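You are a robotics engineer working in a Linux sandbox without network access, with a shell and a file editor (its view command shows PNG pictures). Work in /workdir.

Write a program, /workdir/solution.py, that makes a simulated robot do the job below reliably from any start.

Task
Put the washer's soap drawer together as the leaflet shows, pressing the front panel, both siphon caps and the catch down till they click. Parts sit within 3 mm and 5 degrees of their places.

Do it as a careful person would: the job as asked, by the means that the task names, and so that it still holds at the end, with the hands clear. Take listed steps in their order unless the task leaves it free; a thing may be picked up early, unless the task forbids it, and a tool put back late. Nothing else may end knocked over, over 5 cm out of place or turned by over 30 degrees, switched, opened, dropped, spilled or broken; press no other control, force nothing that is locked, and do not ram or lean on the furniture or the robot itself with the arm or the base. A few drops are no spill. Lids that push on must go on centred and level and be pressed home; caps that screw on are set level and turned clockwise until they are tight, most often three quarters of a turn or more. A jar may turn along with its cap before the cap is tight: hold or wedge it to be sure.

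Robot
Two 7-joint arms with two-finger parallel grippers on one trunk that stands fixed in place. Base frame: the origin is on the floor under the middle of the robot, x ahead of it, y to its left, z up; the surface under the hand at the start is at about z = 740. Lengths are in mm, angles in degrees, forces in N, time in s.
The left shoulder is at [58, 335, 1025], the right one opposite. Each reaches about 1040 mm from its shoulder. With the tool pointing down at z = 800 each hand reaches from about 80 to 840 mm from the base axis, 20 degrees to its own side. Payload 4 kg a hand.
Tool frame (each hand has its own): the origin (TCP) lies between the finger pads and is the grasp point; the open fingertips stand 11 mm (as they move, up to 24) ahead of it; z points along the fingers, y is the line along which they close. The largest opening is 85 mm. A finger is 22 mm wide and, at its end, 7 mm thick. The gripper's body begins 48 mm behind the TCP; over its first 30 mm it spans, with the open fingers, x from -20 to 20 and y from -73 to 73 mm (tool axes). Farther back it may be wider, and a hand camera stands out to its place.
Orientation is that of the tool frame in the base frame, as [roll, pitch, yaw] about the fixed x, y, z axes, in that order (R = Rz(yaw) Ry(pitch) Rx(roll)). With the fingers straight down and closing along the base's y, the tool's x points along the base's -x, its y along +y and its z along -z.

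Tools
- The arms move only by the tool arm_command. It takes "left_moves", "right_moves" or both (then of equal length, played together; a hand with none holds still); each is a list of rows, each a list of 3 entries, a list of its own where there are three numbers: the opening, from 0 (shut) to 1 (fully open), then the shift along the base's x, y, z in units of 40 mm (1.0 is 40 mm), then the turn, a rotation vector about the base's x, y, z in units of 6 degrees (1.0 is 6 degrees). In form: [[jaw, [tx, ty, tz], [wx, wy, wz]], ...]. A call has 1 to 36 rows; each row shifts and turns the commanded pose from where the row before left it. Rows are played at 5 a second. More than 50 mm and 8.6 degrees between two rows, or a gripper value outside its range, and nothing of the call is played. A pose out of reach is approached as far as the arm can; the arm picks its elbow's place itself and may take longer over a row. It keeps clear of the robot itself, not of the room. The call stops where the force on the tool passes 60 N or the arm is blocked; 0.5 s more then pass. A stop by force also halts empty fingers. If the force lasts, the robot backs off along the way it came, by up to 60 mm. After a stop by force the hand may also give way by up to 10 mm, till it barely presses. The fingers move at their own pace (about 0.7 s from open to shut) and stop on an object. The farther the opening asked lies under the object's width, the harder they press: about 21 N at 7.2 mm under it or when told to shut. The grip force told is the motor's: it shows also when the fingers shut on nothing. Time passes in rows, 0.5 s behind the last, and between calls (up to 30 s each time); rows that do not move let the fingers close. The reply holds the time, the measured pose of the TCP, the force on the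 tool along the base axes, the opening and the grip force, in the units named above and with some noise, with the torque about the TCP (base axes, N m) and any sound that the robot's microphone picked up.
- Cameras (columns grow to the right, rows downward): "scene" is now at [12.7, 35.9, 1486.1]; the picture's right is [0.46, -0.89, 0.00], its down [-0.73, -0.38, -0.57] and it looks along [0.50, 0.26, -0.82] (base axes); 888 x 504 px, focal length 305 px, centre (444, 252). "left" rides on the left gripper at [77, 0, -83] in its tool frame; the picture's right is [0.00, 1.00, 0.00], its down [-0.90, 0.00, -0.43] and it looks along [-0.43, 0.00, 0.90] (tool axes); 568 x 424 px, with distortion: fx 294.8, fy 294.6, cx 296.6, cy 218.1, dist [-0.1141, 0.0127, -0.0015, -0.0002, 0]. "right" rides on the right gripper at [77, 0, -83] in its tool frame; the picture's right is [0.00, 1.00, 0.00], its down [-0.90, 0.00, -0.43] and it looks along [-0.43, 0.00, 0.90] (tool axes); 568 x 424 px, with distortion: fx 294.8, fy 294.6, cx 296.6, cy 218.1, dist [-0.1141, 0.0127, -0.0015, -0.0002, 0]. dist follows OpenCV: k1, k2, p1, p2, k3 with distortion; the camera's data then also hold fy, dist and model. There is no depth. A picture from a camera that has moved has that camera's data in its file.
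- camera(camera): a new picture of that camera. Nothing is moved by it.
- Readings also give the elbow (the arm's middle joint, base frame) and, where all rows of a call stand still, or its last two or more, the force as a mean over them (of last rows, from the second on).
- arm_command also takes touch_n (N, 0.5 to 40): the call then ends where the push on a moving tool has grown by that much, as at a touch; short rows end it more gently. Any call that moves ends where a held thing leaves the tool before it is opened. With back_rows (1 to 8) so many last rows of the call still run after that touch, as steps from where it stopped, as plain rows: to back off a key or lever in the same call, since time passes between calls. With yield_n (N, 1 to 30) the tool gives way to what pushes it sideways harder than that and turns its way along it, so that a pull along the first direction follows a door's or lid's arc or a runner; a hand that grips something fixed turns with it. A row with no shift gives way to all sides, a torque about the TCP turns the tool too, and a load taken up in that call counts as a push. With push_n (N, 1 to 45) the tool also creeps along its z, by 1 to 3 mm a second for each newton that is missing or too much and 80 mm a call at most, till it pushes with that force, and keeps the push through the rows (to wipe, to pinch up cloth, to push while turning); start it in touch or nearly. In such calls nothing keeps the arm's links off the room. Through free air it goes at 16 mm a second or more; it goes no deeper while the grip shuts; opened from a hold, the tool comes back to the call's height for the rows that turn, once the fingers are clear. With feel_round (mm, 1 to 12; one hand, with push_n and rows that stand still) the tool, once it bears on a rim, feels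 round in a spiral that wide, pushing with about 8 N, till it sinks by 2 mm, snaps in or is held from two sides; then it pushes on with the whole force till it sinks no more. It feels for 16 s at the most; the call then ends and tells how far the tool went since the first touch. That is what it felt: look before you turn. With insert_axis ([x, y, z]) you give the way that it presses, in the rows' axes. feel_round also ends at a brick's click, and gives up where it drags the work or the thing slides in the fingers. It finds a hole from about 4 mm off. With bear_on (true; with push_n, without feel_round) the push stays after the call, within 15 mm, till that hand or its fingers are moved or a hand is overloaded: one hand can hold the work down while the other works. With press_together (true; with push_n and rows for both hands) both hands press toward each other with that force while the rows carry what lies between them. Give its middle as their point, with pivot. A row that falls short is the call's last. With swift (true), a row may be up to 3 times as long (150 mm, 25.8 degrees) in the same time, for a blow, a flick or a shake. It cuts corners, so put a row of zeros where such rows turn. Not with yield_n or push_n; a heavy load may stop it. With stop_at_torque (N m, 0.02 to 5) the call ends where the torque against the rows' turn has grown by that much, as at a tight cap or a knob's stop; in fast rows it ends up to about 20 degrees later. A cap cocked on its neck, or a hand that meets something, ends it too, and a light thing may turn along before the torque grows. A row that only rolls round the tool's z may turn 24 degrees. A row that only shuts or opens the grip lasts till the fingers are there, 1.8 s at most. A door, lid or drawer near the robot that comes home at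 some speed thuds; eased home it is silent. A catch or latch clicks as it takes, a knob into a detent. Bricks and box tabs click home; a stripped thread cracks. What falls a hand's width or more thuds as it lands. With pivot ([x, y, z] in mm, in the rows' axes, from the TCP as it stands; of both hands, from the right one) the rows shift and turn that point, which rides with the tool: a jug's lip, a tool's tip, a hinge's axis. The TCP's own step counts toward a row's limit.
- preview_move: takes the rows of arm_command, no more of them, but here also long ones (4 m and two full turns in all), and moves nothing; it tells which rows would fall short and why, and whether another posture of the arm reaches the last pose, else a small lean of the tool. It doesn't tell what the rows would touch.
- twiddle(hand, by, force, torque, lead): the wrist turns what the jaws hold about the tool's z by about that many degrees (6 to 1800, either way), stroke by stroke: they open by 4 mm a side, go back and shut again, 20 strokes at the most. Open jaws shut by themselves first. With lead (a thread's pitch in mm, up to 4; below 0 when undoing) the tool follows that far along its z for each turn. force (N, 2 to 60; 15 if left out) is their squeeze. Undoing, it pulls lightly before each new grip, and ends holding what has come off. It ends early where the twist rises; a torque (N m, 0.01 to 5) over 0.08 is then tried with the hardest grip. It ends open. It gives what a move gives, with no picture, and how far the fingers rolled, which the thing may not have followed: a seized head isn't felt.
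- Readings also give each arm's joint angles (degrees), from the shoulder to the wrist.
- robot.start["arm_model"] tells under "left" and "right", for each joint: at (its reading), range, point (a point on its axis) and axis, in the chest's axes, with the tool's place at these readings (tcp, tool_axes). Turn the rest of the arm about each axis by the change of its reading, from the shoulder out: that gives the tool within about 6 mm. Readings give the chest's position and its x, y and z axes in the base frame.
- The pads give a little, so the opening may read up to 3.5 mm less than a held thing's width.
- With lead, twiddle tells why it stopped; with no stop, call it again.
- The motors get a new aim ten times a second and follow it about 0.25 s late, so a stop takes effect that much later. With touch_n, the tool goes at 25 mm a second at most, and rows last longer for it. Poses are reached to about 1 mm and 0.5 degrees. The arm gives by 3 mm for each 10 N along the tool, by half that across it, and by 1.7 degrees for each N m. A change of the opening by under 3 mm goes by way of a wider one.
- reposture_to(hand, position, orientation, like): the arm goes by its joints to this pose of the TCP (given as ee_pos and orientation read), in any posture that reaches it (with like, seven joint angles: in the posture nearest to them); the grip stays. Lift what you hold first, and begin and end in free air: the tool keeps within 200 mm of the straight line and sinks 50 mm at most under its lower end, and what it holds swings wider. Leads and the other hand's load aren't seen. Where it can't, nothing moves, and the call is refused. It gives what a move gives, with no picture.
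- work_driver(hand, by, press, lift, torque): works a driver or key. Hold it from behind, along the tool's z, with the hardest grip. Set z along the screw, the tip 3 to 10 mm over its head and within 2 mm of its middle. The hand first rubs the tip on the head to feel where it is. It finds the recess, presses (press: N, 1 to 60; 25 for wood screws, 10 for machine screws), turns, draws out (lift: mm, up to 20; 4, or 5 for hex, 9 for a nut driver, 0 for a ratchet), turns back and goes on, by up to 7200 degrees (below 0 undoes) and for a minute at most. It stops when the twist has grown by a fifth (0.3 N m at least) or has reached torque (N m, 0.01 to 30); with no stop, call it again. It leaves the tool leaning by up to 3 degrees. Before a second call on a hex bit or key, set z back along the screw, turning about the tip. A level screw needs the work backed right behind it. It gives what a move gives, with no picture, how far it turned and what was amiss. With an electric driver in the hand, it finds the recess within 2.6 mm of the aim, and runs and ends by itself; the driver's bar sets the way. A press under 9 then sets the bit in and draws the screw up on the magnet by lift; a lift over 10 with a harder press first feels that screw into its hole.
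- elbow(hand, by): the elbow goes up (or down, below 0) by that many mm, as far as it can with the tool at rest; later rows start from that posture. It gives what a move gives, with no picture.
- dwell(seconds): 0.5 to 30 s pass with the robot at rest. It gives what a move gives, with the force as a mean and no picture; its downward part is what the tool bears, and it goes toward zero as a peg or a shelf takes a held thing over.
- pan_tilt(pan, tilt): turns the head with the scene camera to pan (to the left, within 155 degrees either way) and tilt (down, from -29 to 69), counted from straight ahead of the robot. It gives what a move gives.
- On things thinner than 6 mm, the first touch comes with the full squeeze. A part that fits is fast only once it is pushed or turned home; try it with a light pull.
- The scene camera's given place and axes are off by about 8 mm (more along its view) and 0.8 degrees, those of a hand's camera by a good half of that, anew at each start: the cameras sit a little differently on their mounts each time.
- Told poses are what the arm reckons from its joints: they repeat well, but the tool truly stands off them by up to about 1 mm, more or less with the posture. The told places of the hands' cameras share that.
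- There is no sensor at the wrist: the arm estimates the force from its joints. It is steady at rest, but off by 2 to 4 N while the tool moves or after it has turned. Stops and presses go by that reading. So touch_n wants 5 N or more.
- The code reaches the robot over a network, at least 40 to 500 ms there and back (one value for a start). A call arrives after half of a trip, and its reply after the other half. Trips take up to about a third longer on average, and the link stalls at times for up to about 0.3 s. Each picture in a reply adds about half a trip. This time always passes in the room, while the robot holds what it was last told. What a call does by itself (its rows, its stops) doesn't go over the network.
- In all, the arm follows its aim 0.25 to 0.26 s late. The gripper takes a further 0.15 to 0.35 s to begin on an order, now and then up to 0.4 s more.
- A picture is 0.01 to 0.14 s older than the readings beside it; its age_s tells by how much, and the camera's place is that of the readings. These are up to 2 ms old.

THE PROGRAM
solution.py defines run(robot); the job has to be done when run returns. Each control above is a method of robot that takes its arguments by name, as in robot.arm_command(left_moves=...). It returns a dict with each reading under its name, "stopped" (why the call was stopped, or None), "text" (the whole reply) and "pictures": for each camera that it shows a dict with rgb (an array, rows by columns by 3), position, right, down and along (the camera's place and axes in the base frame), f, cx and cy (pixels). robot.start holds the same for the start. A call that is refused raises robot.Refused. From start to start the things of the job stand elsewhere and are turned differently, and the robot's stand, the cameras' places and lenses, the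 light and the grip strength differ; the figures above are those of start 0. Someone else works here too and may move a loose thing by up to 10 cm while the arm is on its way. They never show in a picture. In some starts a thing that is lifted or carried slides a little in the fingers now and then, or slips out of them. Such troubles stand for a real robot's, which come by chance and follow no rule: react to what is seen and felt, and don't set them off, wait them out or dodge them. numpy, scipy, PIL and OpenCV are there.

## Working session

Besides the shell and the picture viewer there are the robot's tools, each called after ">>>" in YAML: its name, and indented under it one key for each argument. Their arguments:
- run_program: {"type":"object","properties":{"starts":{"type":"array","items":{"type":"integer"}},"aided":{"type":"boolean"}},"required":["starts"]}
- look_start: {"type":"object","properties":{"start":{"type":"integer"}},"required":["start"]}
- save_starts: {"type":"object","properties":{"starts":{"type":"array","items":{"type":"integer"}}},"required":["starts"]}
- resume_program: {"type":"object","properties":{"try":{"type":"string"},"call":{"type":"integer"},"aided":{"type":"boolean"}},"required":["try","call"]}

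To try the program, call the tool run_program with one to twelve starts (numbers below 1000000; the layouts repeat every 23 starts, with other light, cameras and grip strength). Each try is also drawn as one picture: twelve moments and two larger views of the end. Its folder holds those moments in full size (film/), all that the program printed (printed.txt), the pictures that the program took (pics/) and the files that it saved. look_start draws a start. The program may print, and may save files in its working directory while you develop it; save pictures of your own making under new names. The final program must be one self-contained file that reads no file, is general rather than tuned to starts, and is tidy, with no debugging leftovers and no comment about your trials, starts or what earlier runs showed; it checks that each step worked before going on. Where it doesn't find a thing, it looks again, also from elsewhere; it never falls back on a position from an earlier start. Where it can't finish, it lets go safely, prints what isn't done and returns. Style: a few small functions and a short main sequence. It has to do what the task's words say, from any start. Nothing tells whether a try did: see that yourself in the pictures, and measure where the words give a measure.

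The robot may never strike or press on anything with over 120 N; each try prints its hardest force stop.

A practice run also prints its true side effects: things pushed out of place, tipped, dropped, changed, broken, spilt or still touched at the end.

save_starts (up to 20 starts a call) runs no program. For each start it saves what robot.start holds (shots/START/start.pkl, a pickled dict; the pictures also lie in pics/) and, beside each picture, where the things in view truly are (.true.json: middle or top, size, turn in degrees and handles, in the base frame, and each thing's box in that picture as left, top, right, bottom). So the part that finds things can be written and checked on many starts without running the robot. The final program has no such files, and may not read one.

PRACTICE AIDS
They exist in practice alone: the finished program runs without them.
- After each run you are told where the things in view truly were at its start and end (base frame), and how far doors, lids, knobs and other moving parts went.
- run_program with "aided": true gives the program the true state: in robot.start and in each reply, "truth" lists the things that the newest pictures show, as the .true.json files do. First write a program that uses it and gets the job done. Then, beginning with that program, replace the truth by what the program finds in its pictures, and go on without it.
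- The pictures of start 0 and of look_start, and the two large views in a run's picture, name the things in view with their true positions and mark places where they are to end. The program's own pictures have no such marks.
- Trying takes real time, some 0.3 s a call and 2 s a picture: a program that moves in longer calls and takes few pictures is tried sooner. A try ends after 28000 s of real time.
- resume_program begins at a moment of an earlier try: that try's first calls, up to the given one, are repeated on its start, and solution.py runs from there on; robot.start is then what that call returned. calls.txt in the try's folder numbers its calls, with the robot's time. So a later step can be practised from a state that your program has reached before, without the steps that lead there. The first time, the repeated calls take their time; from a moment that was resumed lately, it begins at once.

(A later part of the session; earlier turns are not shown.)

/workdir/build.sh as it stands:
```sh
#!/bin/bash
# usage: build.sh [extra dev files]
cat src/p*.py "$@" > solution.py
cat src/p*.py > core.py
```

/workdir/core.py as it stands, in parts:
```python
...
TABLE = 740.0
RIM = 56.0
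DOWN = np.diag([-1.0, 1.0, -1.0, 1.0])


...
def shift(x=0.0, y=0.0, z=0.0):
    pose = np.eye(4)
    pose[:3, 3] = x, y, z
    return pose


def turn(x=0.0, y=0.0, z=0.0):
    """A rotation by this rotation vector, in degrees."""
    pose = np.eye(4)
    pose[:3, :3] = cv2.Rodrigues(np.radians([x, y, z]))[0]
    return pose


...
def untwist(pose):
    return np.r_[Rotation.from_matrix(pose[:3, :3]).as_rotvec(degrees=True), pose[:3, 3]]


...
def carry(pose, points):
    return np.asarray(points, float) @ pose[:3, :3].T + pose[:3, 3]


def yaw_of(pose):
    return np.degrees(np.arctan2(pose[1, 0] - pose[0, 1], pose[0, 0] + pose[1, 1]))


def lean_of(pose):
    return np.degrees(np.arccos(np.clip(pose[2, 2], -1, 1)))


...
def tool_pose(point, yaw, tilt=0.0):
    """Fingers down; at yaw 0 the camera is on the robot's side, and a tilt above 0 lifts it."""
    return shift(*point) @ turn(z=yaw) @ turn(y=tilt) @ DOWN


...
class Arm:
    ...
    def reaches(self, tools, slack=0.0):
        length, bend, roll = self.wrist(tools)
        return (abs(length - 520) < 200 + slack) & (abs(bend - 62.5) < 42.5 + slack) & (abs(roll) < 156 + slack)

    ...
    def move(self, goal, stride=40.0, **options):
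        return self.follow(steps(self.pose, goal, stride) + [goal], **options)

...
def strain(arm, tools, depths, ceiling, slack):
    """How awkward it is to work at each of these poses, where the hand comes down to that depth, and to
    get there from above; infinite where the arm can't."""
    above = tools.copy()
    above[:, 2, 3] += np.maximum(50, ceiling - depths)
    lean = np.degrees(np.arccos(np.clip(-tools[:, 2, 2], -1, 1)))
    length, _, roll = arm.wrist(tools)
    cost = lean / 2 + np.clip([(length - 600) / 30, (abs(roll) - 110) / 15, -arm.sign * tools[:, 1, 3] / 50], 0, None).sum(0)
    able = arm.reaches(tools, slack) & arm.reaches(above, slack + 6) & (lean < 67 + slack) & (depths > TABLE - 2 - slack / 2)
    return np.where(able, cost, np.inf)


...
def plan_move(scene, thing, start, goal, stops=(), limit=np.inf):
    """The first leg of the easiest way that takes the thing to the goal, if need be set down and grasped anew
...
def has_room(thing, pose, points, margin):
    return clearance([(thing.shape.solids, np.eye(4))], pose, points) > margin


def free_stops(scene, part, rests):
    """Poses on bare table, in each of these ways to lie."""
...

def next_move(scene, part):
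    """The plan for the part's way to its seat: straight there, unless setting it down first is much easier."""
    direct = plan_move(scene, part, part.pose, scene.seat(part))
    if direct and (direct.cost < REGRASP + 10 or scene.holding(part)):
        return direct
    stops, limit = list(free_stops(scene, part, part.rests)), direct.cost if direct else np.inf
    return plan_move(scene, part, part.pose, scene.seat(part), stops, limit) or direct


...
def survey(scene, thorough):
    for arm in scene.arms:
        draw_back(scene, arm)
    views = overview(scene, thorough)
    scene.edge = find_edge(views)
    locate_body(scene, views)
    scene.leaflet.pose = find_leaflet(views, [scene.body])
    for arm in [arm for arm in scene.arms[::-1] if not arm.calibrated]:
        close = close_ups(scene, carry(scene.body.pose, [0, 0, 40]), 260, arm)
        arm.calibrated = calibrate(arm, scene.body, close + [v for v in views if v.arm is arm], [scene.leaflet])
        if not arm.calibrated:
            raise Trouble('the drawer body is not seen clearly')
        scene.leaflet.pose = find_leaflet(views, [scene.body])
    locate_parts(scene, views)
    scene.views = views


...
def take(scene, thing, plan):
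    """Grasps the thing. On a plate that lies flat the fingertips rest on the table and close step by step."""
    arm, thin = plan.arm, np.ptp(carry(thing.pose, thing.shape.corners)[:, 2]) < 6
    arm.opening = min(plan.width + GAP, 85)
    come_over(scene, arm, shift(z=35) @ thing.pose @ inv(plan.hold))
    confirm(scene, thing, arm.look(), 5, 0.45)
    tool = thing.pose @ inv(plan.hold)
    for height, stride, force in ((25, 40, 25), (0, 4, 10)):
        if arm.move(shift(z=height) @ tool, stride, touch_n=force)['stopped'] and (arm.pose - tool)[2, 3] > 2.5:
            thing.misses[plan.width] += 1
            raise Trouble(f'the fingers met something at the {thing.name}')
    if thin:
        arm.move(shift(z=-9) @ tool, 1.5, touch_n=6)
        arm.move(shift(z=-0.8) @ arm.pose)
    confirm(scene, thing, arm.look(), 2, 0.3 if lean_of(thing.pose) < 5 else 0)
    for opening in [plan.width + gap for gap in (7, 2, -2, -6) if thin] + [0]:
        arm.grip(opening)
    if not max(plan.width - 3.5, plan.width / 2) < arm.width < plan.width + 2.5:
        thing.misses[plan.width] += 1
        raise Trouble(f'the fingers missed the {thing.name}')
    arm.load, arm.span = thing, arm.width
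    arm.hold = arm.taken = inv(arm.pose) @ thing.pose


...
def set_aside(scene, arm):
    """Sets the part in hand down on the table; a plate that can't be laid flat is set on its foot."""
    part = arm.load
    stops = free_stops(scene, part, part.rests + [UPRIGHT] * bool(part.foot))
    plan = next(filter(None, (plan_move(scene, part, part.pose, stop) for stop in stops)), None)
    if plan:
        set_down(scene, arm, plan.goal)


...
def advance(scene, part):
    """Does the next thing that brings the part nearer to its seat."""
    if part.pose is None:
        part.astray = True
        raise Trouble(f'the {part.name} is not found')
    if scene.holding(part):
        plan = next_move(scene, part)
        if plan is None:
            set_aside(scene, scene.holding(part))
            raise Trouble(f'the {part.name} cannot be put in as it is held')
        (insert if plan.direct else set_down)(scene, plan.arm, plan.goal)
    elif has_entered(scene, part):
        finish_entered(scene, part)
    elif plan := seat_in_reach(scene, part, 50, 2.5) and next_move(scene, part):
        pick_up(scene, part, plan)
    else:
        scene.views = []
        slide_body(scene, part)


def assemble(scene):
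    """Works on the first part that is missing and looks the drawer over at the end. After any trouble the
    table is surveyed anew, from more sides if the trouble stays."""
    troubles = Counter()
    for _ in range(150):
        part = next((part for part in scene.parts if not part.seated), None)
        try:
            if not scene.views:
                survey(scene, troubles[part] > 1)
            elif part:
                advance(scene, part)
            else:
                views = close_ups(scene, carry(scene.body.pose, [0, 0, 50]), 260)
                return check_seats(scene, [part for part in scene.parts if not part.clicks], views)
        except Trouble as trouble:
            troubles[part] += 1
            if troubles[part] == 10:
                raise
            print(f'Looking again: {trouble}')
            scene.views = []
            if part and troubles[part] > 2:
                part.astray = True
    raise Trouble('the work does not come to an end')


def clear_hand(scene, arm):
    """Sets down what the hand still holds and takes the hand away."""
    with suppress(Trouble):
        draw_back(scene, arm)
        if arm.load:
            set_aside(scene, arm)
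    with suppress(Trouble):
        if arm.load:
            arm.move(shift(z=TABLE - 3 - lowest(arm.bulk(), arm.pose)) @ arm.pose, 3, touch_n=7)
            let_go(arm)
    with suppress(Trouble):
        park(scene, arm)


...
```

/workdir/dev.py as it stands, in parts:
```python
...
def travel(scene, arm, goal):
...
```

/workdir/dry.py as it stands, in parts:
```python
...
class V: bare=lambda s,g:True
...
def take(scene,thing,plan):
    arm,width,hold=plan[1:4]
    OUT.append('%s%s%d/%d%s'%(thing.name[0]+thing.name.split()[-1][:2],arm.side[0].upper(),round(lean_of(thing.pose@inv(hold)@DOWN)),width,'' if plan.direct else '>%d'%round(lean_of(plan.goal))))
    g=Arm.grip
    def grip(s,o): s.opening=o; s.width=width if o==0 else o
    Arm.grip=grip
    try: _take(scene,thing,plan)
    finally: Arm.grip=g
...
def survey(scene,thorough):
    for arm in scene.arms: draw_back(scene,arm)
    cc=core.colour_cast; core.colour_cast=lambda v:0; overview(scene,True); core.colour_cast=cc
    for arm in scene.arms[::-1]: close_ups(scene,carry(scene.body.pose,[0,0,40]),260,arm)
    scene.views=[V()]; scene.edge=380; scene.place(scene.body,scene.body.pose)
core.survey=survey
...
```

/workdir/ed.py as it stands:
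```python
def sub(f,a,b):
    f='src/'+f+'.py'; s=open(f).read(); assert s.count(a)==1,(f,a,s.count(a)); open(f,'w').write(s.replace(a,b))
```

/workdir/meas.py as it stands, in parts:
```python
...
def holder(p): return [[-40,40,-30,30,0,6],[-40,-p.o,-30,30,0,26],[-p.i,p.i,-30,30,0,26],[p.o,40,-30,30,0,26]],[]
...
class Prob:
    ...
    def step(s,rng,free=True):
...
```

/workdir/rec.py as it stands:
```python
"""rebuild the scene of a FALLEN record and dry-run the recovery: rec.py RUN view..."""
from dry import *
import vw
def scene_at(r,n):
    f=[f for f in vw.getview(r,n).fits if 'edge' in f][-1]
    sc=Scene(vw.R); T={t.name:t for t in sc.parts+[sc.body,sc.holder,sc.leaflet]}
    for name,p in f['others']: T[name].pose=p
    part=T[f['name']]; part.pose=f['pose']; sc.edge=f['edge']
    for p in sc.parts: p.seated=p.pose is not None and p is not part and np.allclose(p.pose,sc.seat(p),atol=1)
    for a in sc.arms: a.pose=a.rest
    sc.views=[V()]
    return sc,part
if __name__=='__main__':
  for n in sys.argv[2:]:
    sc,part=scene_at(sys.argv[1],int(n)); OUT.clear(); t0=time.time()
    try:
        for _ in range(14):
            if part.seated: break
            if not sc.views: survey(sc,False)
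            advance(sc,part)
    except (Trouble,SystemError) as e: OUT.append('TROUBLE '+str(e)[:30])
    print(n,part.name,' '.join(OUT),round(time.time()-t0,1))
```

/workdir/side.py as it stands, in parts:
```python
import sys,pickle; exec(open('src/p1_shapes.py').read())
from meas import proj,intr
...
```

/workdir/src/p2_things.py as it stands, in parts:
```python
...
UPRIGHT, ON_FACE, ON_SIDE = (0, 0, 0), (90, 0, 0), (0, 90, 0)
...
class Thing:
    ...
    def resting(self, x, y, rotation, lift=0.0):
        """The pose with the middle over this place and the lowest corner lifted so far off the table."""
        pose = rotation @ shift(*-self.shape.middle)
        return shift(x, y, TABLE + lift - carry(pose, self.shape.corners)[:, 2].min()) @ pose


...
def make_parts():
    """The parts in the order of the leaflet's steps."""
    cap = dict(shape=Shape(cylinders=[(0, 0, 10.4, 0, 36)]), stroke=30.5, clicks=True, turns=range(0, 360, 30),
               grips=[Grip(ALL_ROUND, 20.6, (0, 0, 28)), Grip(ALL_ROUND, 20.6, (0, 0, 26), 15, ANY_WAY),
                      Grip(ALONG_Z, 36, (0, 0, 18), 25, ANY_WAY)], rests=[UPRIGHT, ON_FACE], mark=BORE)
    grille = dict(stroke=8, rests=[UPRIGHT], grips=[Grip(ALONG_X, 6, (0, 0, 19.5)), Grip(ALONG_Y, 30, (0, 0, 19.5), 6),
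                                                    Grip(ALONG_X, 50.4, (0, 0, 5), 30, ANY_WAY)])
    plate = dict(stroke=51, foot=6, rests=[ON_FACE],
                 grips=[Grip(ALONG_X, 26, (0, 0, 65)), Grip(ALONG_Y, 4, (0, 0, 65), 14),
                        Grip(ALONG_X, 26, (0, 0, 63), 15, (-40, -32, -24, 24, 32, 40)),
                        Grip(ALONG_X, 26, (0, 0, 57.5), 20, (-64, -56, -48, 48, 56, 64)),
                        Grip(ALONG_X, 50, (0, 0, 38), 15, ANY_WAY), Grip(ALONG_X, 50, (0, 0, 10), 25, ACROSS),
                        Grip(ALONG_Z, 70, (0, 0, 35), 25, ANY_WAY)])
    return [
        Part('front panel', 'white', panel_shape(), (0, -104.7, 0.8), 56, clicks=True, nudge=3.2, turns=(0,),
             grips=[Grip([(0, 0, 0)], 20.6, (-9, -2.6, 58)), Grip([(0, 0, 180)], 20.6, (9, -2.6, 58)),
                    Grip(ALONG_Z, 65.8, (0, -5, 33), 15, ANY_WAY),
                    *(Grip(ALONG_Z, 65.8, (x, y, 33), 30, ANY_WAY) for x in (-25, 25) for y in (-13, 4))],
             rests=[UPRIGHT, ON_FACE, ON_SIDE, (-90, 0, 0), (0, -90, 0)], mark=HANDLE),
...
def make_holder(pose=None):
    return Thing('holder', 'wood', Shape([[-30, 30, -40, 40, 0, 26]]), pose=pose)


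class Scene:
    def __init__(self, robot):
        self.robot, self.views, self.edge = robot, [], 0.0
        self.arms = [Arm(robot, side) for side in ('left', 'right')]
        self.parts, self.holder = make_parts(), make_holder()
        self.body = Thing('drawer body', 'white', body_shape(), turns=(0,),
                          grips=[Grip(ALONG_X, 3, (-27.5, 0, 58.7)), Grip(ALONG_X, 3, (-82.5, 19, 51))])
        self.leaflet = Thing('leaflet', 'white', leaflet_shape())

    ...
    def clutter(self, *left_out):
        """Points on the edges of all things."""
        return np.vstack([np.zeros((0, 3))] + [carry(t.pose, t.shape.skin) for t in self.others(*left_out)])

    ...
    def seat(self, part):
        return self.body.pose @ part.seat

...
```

```bash
cd /workdir && cp -r src src_v3 && python3 - <<'E'
from ed import sub
sub('p2_things','(0, 0, 63), 15, (-40','(0, 0, 63), 100, (-40')
sub('p2_things','(0, 0, 57.5), 20, (-64','(0, 0, 57.5), 105, (-64')
sub('p2_things','self.robot, self.views, self.edge = robot, [], 0.0','self.robot, self.views, self.surveyed, self.edge = robot, [], False, 0.0')
sub('p5_plan','''    able = arm.reaches(tools, slack) & arm.reaches(above, slack + 6) & (lean < 67 + slack) & (depths > TABLE - 2 - slack / 2)
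    return np.where(able, cost, np.inf)
''','''    able = arm.reaches(tools, slack) & arm.reaches(above, slack + 6) & (lean < 67 + slack)
    return np.where(able & (depths > TABLE - 2 - 1.5 * slack), cost, np.inf)
''')
sub('p5_plan','''def next_move(scene, part):''','''def holder_stops(scene, part):
    """Poses in which a plate lies on the holder with its tab over the edge, where the fingers get round it."""
    points = scene.clutter(part, scene.holder)
    for angle in range(0, 360, 10) if part.foot and scene.holder.pose is not None else []:
        outward = turn(z=angle)[:3, 0]
        x, y, _ = carry(scene.holder.pose, outward / max(abs(outward[:2]) / (18, 28)))
        for twisted, yaw in itertools.product((-20, 0, 20), part.turns):
            lying = turn(z=yaw_of(scene.holder.pose) + angle + twisted + 90) @ turn(*ON_FACE) @ turn(z=yaw)
            if has_room(part, pose := part.resting(x, y, lying, HOLDER_TOP), points, 3):
                yield pose


def next_move(scene, part):''')
sub('p5_plan','''    stops, limit = list(free_stops(scene, part, part.rests)), direct.cost if direct else np.inf
    return plan_move(scene, part, part.pose, scene.seat(part), stops, limit) or direct
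''','''    stops = [*free_stops(scene, part, part.rests), *holder_stops(scene, part)]
    return plan_move(scene, part, part.pose, scene.seat(part), stops, direct.cost if direct else np.inf) or direct
''')
sub('p1_shapes','RIM = 56.0\n','RIM = 56.0\nHOLDER_TOP = 26.0\n')
sub('p2_things','[[-30, 30, -40, 40, 0, 26]]','[[-30, 30, -40, 40, 0, HOLDER_TOP]]')
sub('p6_steps','''    """Grasps the thing. On a plate that lies flat the fingertips rest on the table and close step by step."""
    arm, thin = plan.arm, np.ptp(carry(thing.pose, thing.shape.corners)[:, 2]) < 6
''','''    """Grasps the thing. Beside a plate that lies on the table the fingertips rest there and close step by step."""
    arm, thin = plan.arm, carry(thing.pose, thing.shape.corners)[:, 2].max() < TABLE + 8
''')
sub('p6_steps','''    """Sets the part in hand down on the table; a plate that can't be laid flat is set on its foot."""
    part = arm.load
    stops = free_stops(scene, part, part.rests + [UPRIGHT] * bool(part.foot))
''','''    """Sets the part in hand down on bare table, if need be just as it hangs in the fingers."""
    part = arm.load
    stops = free_stops(scene, part, [*part.rests, untwist(DOWN @ arm.hold)[:3]])
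''')
sub('p6_steps','''    scene.views = views
''','''    scene.views, scene.surveyed = views, True
''')
sub('p6_steps','''        scene.views = []
        slide_body''','''        scene.surveyed = False
        slide_body''')
sub('p6_steps','if not scene.views:','if not scene.surveyed:')
sub('p6_steps','''            scene.views = []
''','''            scene.surveyed = False
''')
sub('p6_steps','''        if arm.load:
            arm.move(shift(z=TABLE - 3''','''        if arm.load:
            travel(scene, arm, tool_pose((580, 400 * arm.sign, 1000), 30 * arm.sign))
            arm.move(shift(z=TABLE - 3''')
import re
for f in ('dry.py','dry2.py','rec.py'):
    s=open(f).read().replace('scene.views=[V()]','scene.views=[V()]; scene.surveyed=True').replace('sc.views=[V()]','sc.views=[V()]; sc.surveyed=True').replace('not sc.views','not sc.surveyed'); open(f,'w').write(s)
s=open('dry.py').read().replace("'>%d'%round(lean_of(plan.goal))","'>%d%s'%(round(lean_of(plan.goal)),'H'*(760<plan.goal[2,3]<770))"); open('dry.py','w').write(s)
E
./build.sh dev.py; timeout 280 python3 dry2.py 5 90,0 16 v | cut -c1-110; timeout 280 python3 dry2.py 6 90,0 16 v | cut -c1-110
```

```text
Traceback (most recent call last):
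  File "/workdir/dry2.py", line 24, in <module>
    advance(sc,part)
    ~~~~~~~^^^^^^^^^
  File "/workdir/core.py", line 1397, in advance
    pick_up(scene, part, plan)
    ~~~~~~~^^^^^^^^^^^^^^^^^^^
  File "/workdir/core.py", line 1226, in pick_up
    take(scene, part, plan)
    ~~~~^^^^^^^^^^^^^^^^^^^
  File "/workdir/dry.py", line 16, in take
    OUT.append('%s%s%d/%d%s'%(thing.name[0]+thing.name.split()[-1][:2],arm.side[0].upper(),round(lean_of(thing.pose@inv(hold)@DOWN)),width,'' if plan.direct else '>%d%s'%(round(lean_of(plan.goal)),'H'*(760<plan.goal[2,3]<770))))
                                                                                                                                                                                                     ~~~^^~~~~~~~~~~~~~~~~~~~~~~~
TypeError: can't multiply sequence by non-int of type 'numpy.bool'
Traceback (most recent call last):
  File "/workdir/dry2.py", line 24, in <module>
    advance(sc,part)
    ~~~~~~~^^^^^^^^^
  File "/workdir/core.py", line 1397, in advance
    pick_up(scene, part, plan)
    ~~~~~~~^^^^^^^^^^^^^^^^^^^
  File "/workdir/core.py", line 1226, in pick_up
    take(scene, part, plan)
    ~~~~^^^^^^^^^^^^^^^^^^^
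  File "/workdir/dry.py", line 16, in take
    OUT.append('%s%s%d/%d%s'%(thing.name[0]+thing.name.split()[-1][:2],arm.side[0].upper(),round(lean_of(thing.pose@inv(hold)@DOWN)),width,'' if plan.direct else '>%d%s'%(round(lean_of(plan.goal)),'H'*(760<plan.goal[2,3]<770))))
                                                                                                                                                                                                     ~~~^^~~~~~~~~~~~~~~~~~~~~~~~
TypeError: can't multiply sequence by non-int of type 'numpy.bool'
```

```bash
cd /workdir && ls && cat build.sh && wc -l src/* && cat dry.py
```

```text
build.sh
chk.py
col.py
core.py
dev.py
dry.py
dry2.py
dry3.py
dry4.py
dry5.py
e1.py
e2.py
e3.py
e4.py
e5.py
ed.py
exp.py
exp2.py
inj.py
inj.sh
inj2.py
lg.sh
lib0.py
log.txt
m1.py
m2.py
m3.py
meas.py
mont.py
off.py
pics
rec.py
refind.py
runs
shots
side.py
sm.sh
solution.py
src
src_v1
src_v3
start0
t1.py
t10.py
t11.py
t12.py
t13.py
t14.py
t15.py
t16.py
t17.py
t18.py
t19.py
t2.py
t20.py
t21.py
t22.py
t23.py
t24.py
t25.py
t3.py
t30.py
t31.py
t32.py
t33.py
t4.py
t5.py
t6.py
t7.py
t8.py
t9.py
v
vw.py
x1.pkl
#!/bin/bash
# usage: build.sh [extra dev files]
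cat src/p*.py "$@" > solution.py
cat src/p*.py > core.py
  222 src/p1_shapes.py
  146 src/p2_things.py
  371 src/p3_see.py
   95 src/p4_arms.py
  190 src/p5_plan.py
  429 src/p6_steps.py
 1453 total
"""kinematic dry run over the layouts"""
from t6 import *
import core
class V: bare=lambda s,g:True
def follow(self,poses,**o):
    for p in poses:
        if not self.reaches(p,14): OUT.append('!reach%s'%np.round(self.wrist(p))); break
    self.pose=poses[-1]; self.width=self.opening
    if self.load: self.load.pose=self.pose@self.hold; self.width=self.span
    return dict(stopped=None)
Arm.follow=follow; Arm.look=lambda s:None
core.confirm=core.measure_hold=core.check_seats=lambda *a:None
_take=core.take
def take(scene,thing,plan):
    arm,width,hold=plan[1:4]
    OUT.append('%s%s%d/%d%s'%(thing.name[0]+thing.name.split()[-1][:2],arm.side[0].upper(),round(lean_of(thing.pose@inv(hold)@DOWN)),width,'' if plan.direct else '>%d%s'%(round(lean_of(plan.goal)),'H'*(760<plan.goal[2,3]<770))))
    g=Arm.grip
    def grip(s,o): s.opening=o; s.width=width if o==0 else o
    Arm.grip=grip
    try: _take(scene,thing,plan)
    finally: Arm.grip=g
core.take=take
def survey(scene,thorough):
    for arm in scene.arms: draw_back(scene,arm)
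    cc=core.colour_cast; core.colour_cast=lambda v:0; overview(scene,True); core.colour_cast=cc
    for arm in scene.arms[::-1]: close_ups(scene,carry(scene.body.pose,[0,0,40]),260,arm)
    scene.views=[V()]; scene.surveyed=True; scene.edge=380; scene.place(scene.body,scene.body.pose)
core.survey=survey
def insert(scene,arm,goal):
    part=arm.load
    come_over(scene,arm,goal@inv(arm.hold)); arm.move(goal@inv(arm.hold)); let_go(arm); part.seated=True; scene.place(scene.body,scene.body.pose)
core.insert=insert
def say(s): raise SystemError(s)
core.print=say
def dry(sc):
    for p in sc.parts:
        if p.foot and lean_of(p.pose)<5: p.play=LEANING
    for a in sc.arms: a.pose=tool_pose((470,250*a.sign,1090),10*a.sign)
    assemble(sc)
    for a in sc.arms: park(sc,a)
OUT=[]
if __name__=='__main__':
  for s in (map(int,sys.argv[1:]) if sys.argv[1:] else range(23)):
    sc=scene_of(s); OUT.clear(); t0=time.time()
    try: dry(sc)
    except (Trouble,SystemError) as e: OUT.append('TROUBLE '+str(e))
    print(s,' '.join(OUT),round(time.time()-t0,1))
```

```bash
cd /workdir && cat src/p5_plan.py
```

```text
# ---------------------------------------------------------------- planning

Plan = namedtuple('Plan', 'cost arm width hold goal direct')
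REGRASP = 35.0


def lowest(bulk, tool):
    return min(carry(tool @ pose, box_corners(boxes))[..., 2].min() for boxes, pose in bulk)


def clearance(bulk, tool, points):
    """The least distance, up to 30, from the boxes that ride with the tool to the points."""
    gaps = [30.0]
    for boxes, pose in bulk:
        local = carry(inv(tool @ pose), points)
        near = (local > boxes[:, 0::2].min(0) - 30).all(1) & (local < boxes[:, 1::2].max(0) + 30).all(1)
        gaps.append(box_distance(boxes, local[near]).min(initial=30))
    return min(gaps)


def overhead(bulk, tool, ceiling):
    """The pose raised until the hand and its load are over the ceiling."""
    return shift(z=max(0.0, ceiling - lowest(bulk, tool))) @ tool


def route(scene, arm, bulk, start, goal, ceiling, slack):
    """Poses that lead up, over the parts and round the leaflet, and down to the goal; None if there are none."""
    leaflet = scene.clutter(*scene.others(scene.leaflet))
    ends = [overhead(bulk, tool, ceiling) for tool in (start, goal)]
    short = wrap(yaw_of(goal @ DOWN) - yaw_of(start @ DOWN))
    for upright, by, spin in itertools.product((0, 1), (0, 40, 100, 180, 260), (short, short - np.copysign(360, short))):
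        turning = [tool_pose(tool[:3, 3], yaw_of(tool @ DOWN)) for tool in ends] if upright else ends
        first, last = (arm.drawn_in(tool, np.clip(arm.wrist(tool)[0] - 450, 0, by)) for tool in turning)
        middle = steps(ends[0], first) + steps(first, last, 35, spin) + steps(last, ends[1]) + ends[1:]
        middle = [overhead(bulk, tool, ceiling) for tool in middle]
        if arm.reaches(np.array(middle), 6 + slack).all() and all(clearance(bulk, t, leaflet) > 12 - slack for t in middle):
            return steps(start, ends[0]) + middle[:-1] + steps(ends[1], goal) + [goal] * 2
    return None


def travel(scene, arm, goal):
    routes = (route(scene, arm, arm.bulk(), arm.pose, goal, scene.ceiling(), slack) for slack in (0, 4, 8))
    poses = next(filter(None, routes), None)
    if poses is None:
        raise Trouble(f'the {arm.side} hand finds no way')
    stopped = arm.follow(poses)['stopped']
    if stopped:
        raise Trouble(stopped)


def strain(arm, tools, depths, ceiling, slack):
    """How awkward it is to work at each of these poses, where the hand comes down to that depth, and to
    get there from above; infinite where the arm can't."""
    above = tools.copy()
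    above[:, 2, 3] += np.maximum(50, ceiling - depths)
    lean = np.degrees(np.arccos(np.clip(-tools[:, 2, 2], -1, 1)))
    length, _, roll = arm.wrist(tools)
    cost = lean / 2 + np.clip([(length - 600) / 30, (abs(roll) - 110) / 15, -arm.sign * tools[:, 1, 3] / 50], 0, None).sum(0)
    able = arm.reaches(tools, slack) & arm.reaches(above, slack + 6) & (lean < 67 + slack)
    return np.where(able & (depths > TABLE - 2 - 1.5 * slack), cost, np.inf)


def fingers_fit(tool, width, points, ceiling, margin):
    """Whether the opened hand has room at this pose and on its way down to it."""
    hand = [(hand_boxes(min(width + GAP, 85)), np.eye(4))]
    rises = np.arange(0, max(ceiling - lowest(hand, tool), 1), 15)
    return all(clearance(hand, shift(z=z) @ tool, points) > margin for z in rises)


def cheapest_way(efforts, costs, starts, goal):
    """From the effort of each grasp at each place: the cost of the best way from one of the starts to the
    goal, and its legs as (grasp, from, to)."""
    to_go = np.where(np.arange(len(efforts)) == goal, 0.0, np.inf)
    for _ in range(4):
        arrivals = efforts + to_go[:, None]
        departures = efforts + arrivals.min(0) + costs + REGRASP
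        to_go[goal + 1:] = departures[goal + 1:].min(1, initial=np.inf)
    place = starts[departures[starts].min(1).argmin()]
    total, legs = departures[place].min() - REGRASP, []
    while total < np.inf and place != goal:
        grasp = departures[place].argmin()
        legs.append((grasp, place, arrivals[:, grasp].argmin()))
        place = legs[-1][2]
    return total, legs


def plan_move(scene, thing, start, goal, stops=(), limit=np.inf):
    """The first leg of the easiest way that takes the thing to the goal, if need be set down and grasped anew
    at some of the stops; None if there is none under the limit. A thing in hand stays in that hand at first."""
    holder, turns = scene.holding(thing), [turn(z=yaw) for yaw in thing.turns]
    ways = [(arm, cost + 5 * thing.misses[width], width, tool)
            for arm in scene.arms for cost, width, tool in thing.grasps]
    fresh = len(ways)
    if holder:
        ways += [(holder, 0, holder.span - 4, t @ inv(holder.hold)) for t in turns]
    places = [start @ t for t in turns] + [goal] + list(stops)
    arms, costs, widths, tools = (np.array(column) for column in zip(*ways))
    corners = np.array([carry(tool, box_corners(hand_boxes(width)).reshape(-1, 3)) for tool, width in zip(tools, widths)])
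    slack, ceiling, points = 4.0 * (np.arange(len(ways)) >= fresh), scene.ceiling(thing), scene.clutter(thing)
    efforts = np.full((len(places), len(ways)), np.inf)
    for (i, place), arm in itertools.product(enumerate(places), scene.arms):
        k = (arms == arm) & (tools[:, :3, 2] @ place[2, :3] < -0.3)
        efforts[i, k] = strain(arm, place @ tools[k], (corners[k] @ place[2, :3]).min(1) + place[2, 3], ceiling, slack[k])
    efforts[len(turns) + 1:] += np.array([min(lean_of(stop), 15) for stop in stops]).reshape(-1, 1)
    if holder:
        efforts[:len(turns)] = np.where(slack > 0, 0, np.inf)

    @cache
    def has_space(k, i):
        own = carry(places[i], thing.shape.skin[:0 if slack[k] else None])
        return fingers_fit(places[i] @ tools[k], widths[k], np.vstack([points, own]),
                           max(ceiling, own[:, 2].max(initial=0)), 1.5 - slack[k] / 2)

    @cache
    def has_way(k, i, j=None):
        """Whether the hand gets with the thing from place i to place j, or else to its rest."""
        bulk = [(hand_boxes(widths[k] + GAP), np.eye(4)), (thing.shape.solids, inv(tools[k]))]
        first = holder.pose if slack[k] and i < len(turns) else places[i] @ tools[k]
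        return route(scene, arms[k], bulk, first, arms[k].rest if j is None else places[j] @ tools[k], ceiling, slack[k])

    def flaws(legs):
        ends = [(i, k) for k, *ends in legs for i in ends if not (holder and i < len(turns))]
        yield from ((i, k) for i, k in ends if not has_space(k, i))
        yield from ((i, k) for i, k in ends if thing in scene.parts and not has_way(k, i))
        yield from ((j if j > len(turns) else i, k) for k, i, j in legs if not has_way(k, i, j))

    for _ in range(1500):
        cost, legs = cheapest_way(efforts, costs, np.arange(len(turns)), len(turns))
        flaw = next(flaws(legs), None) if cost < limit else None
        if cost >= limit:
            break
        if flaw is None:
            k, i, j = legs[0]
            hold = holder.hold if holder else inv(places[i] @ tools[k]) @ start
            return Plan(cost, arms[k], widths[k], hold, places[j] @ tools[k] @ hold, len(legs) == 1)
        efforts[flaw] = np.inf
    return None


def has_room(thing, pose, points, margin):
    return clearance([(thing.shape.solids, np.eye(4))], pose, points) > margin


def free_stops(scene, part, rests):
    """Poses on bare table, in each of these ways to lie."""
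    rng, points = np.random.default_rng(0), scene.clutter(part)
    for rest in rests:
        places = rng.uniform((scene.edge + 60, -400, 0), (720, 400, 360), (1500, 3))
        poses = (part.resting(x, y, turn(z=yaw) @ turn(*rest) @ turn(z=rng.choice(part.turns))) for x, y, yaw in places)
        free = (pose for pose in poses if is_free(scene, part, pose, points))
        yield from itertools.islice(free, 240 // len(rests))


def is_free(scene, part, pose, points):
    middle = carry(pose, part.shape.middle)
    ground = ((carry(pose, part.shape.skin) - middle) * 1.2 + middle) * [1, 1, 0] + [0, 0, TABLE]
    return (ground[:, 0].min() > scene.edge + 30 and has_room(part, pose, points, 25)
            and any(view.bare(ground) for view in scene.views))


def holder_stops(scene, part):
    """Poses in which a plate lies on the holder with its tab over the edge, where the fingers get round it."""
    points = scene.clutter(part, scene.holder)
    for angle in range(0, 360, 10) if part.foot and scene.holder.pose is not None else []:
        outward = turn(z=angle)[:3, 0]
        x, y, _ = carry(scene.holder.pose, outward / max(abs(outward[:2]) / (18, 28)))
        for twisted, yaw in itertools.product((-20, 0, 20), part.turns):
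            lying = turn(z=yaw_of(scene.holder.pose) + angle + twisted + 90) @ turn(*ON_FACE) @ turn(z=yaw)
            if has_room(part, pose := part.resting(x, y, lying, HOLDER_TOP), points, 3):
                yield pose


def next_move(scene, part):
    """The plan for the part's way to its seat: straight there, unless setting it down first is much easier."""
    direct = plan_move(scene, part, part.pose, scene.seat(part))
    if direct and (direct.cost < REGRASP + 10 or scene.holding(part)):
        return direct
    stops = [*free_stops(scene, part, part.rests), *holder_stops(scene, part)]
    return plan_move(scene, part, part.pose, scene.seat(part), stops, direct.cost if direct else np.inf) or direct


def lookouts(scene, arm, target, distance):
    """Poses from which the hand's camera faces the target, as (roll of the wrist, tilt, pose)."""
    points, bulk = scene.clutter(arm.load), arm.bulk()
    for yaw, tilt in itertools.product(range(0, 360, 20), (15, 0, -15, 30, 45, -30)):
        tool = tool_pose(target, yaw, tilt) @ shift(0.3 * distance - 77, 0, 83 - 0.95 * distance)
        if arm.reaches(tool) and lowest(bulk, tool) > scene.ceiling() and clearance(bulk, tool, points) > 25:
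            yield arm.wrist(tool)[2], tilt, tool
```

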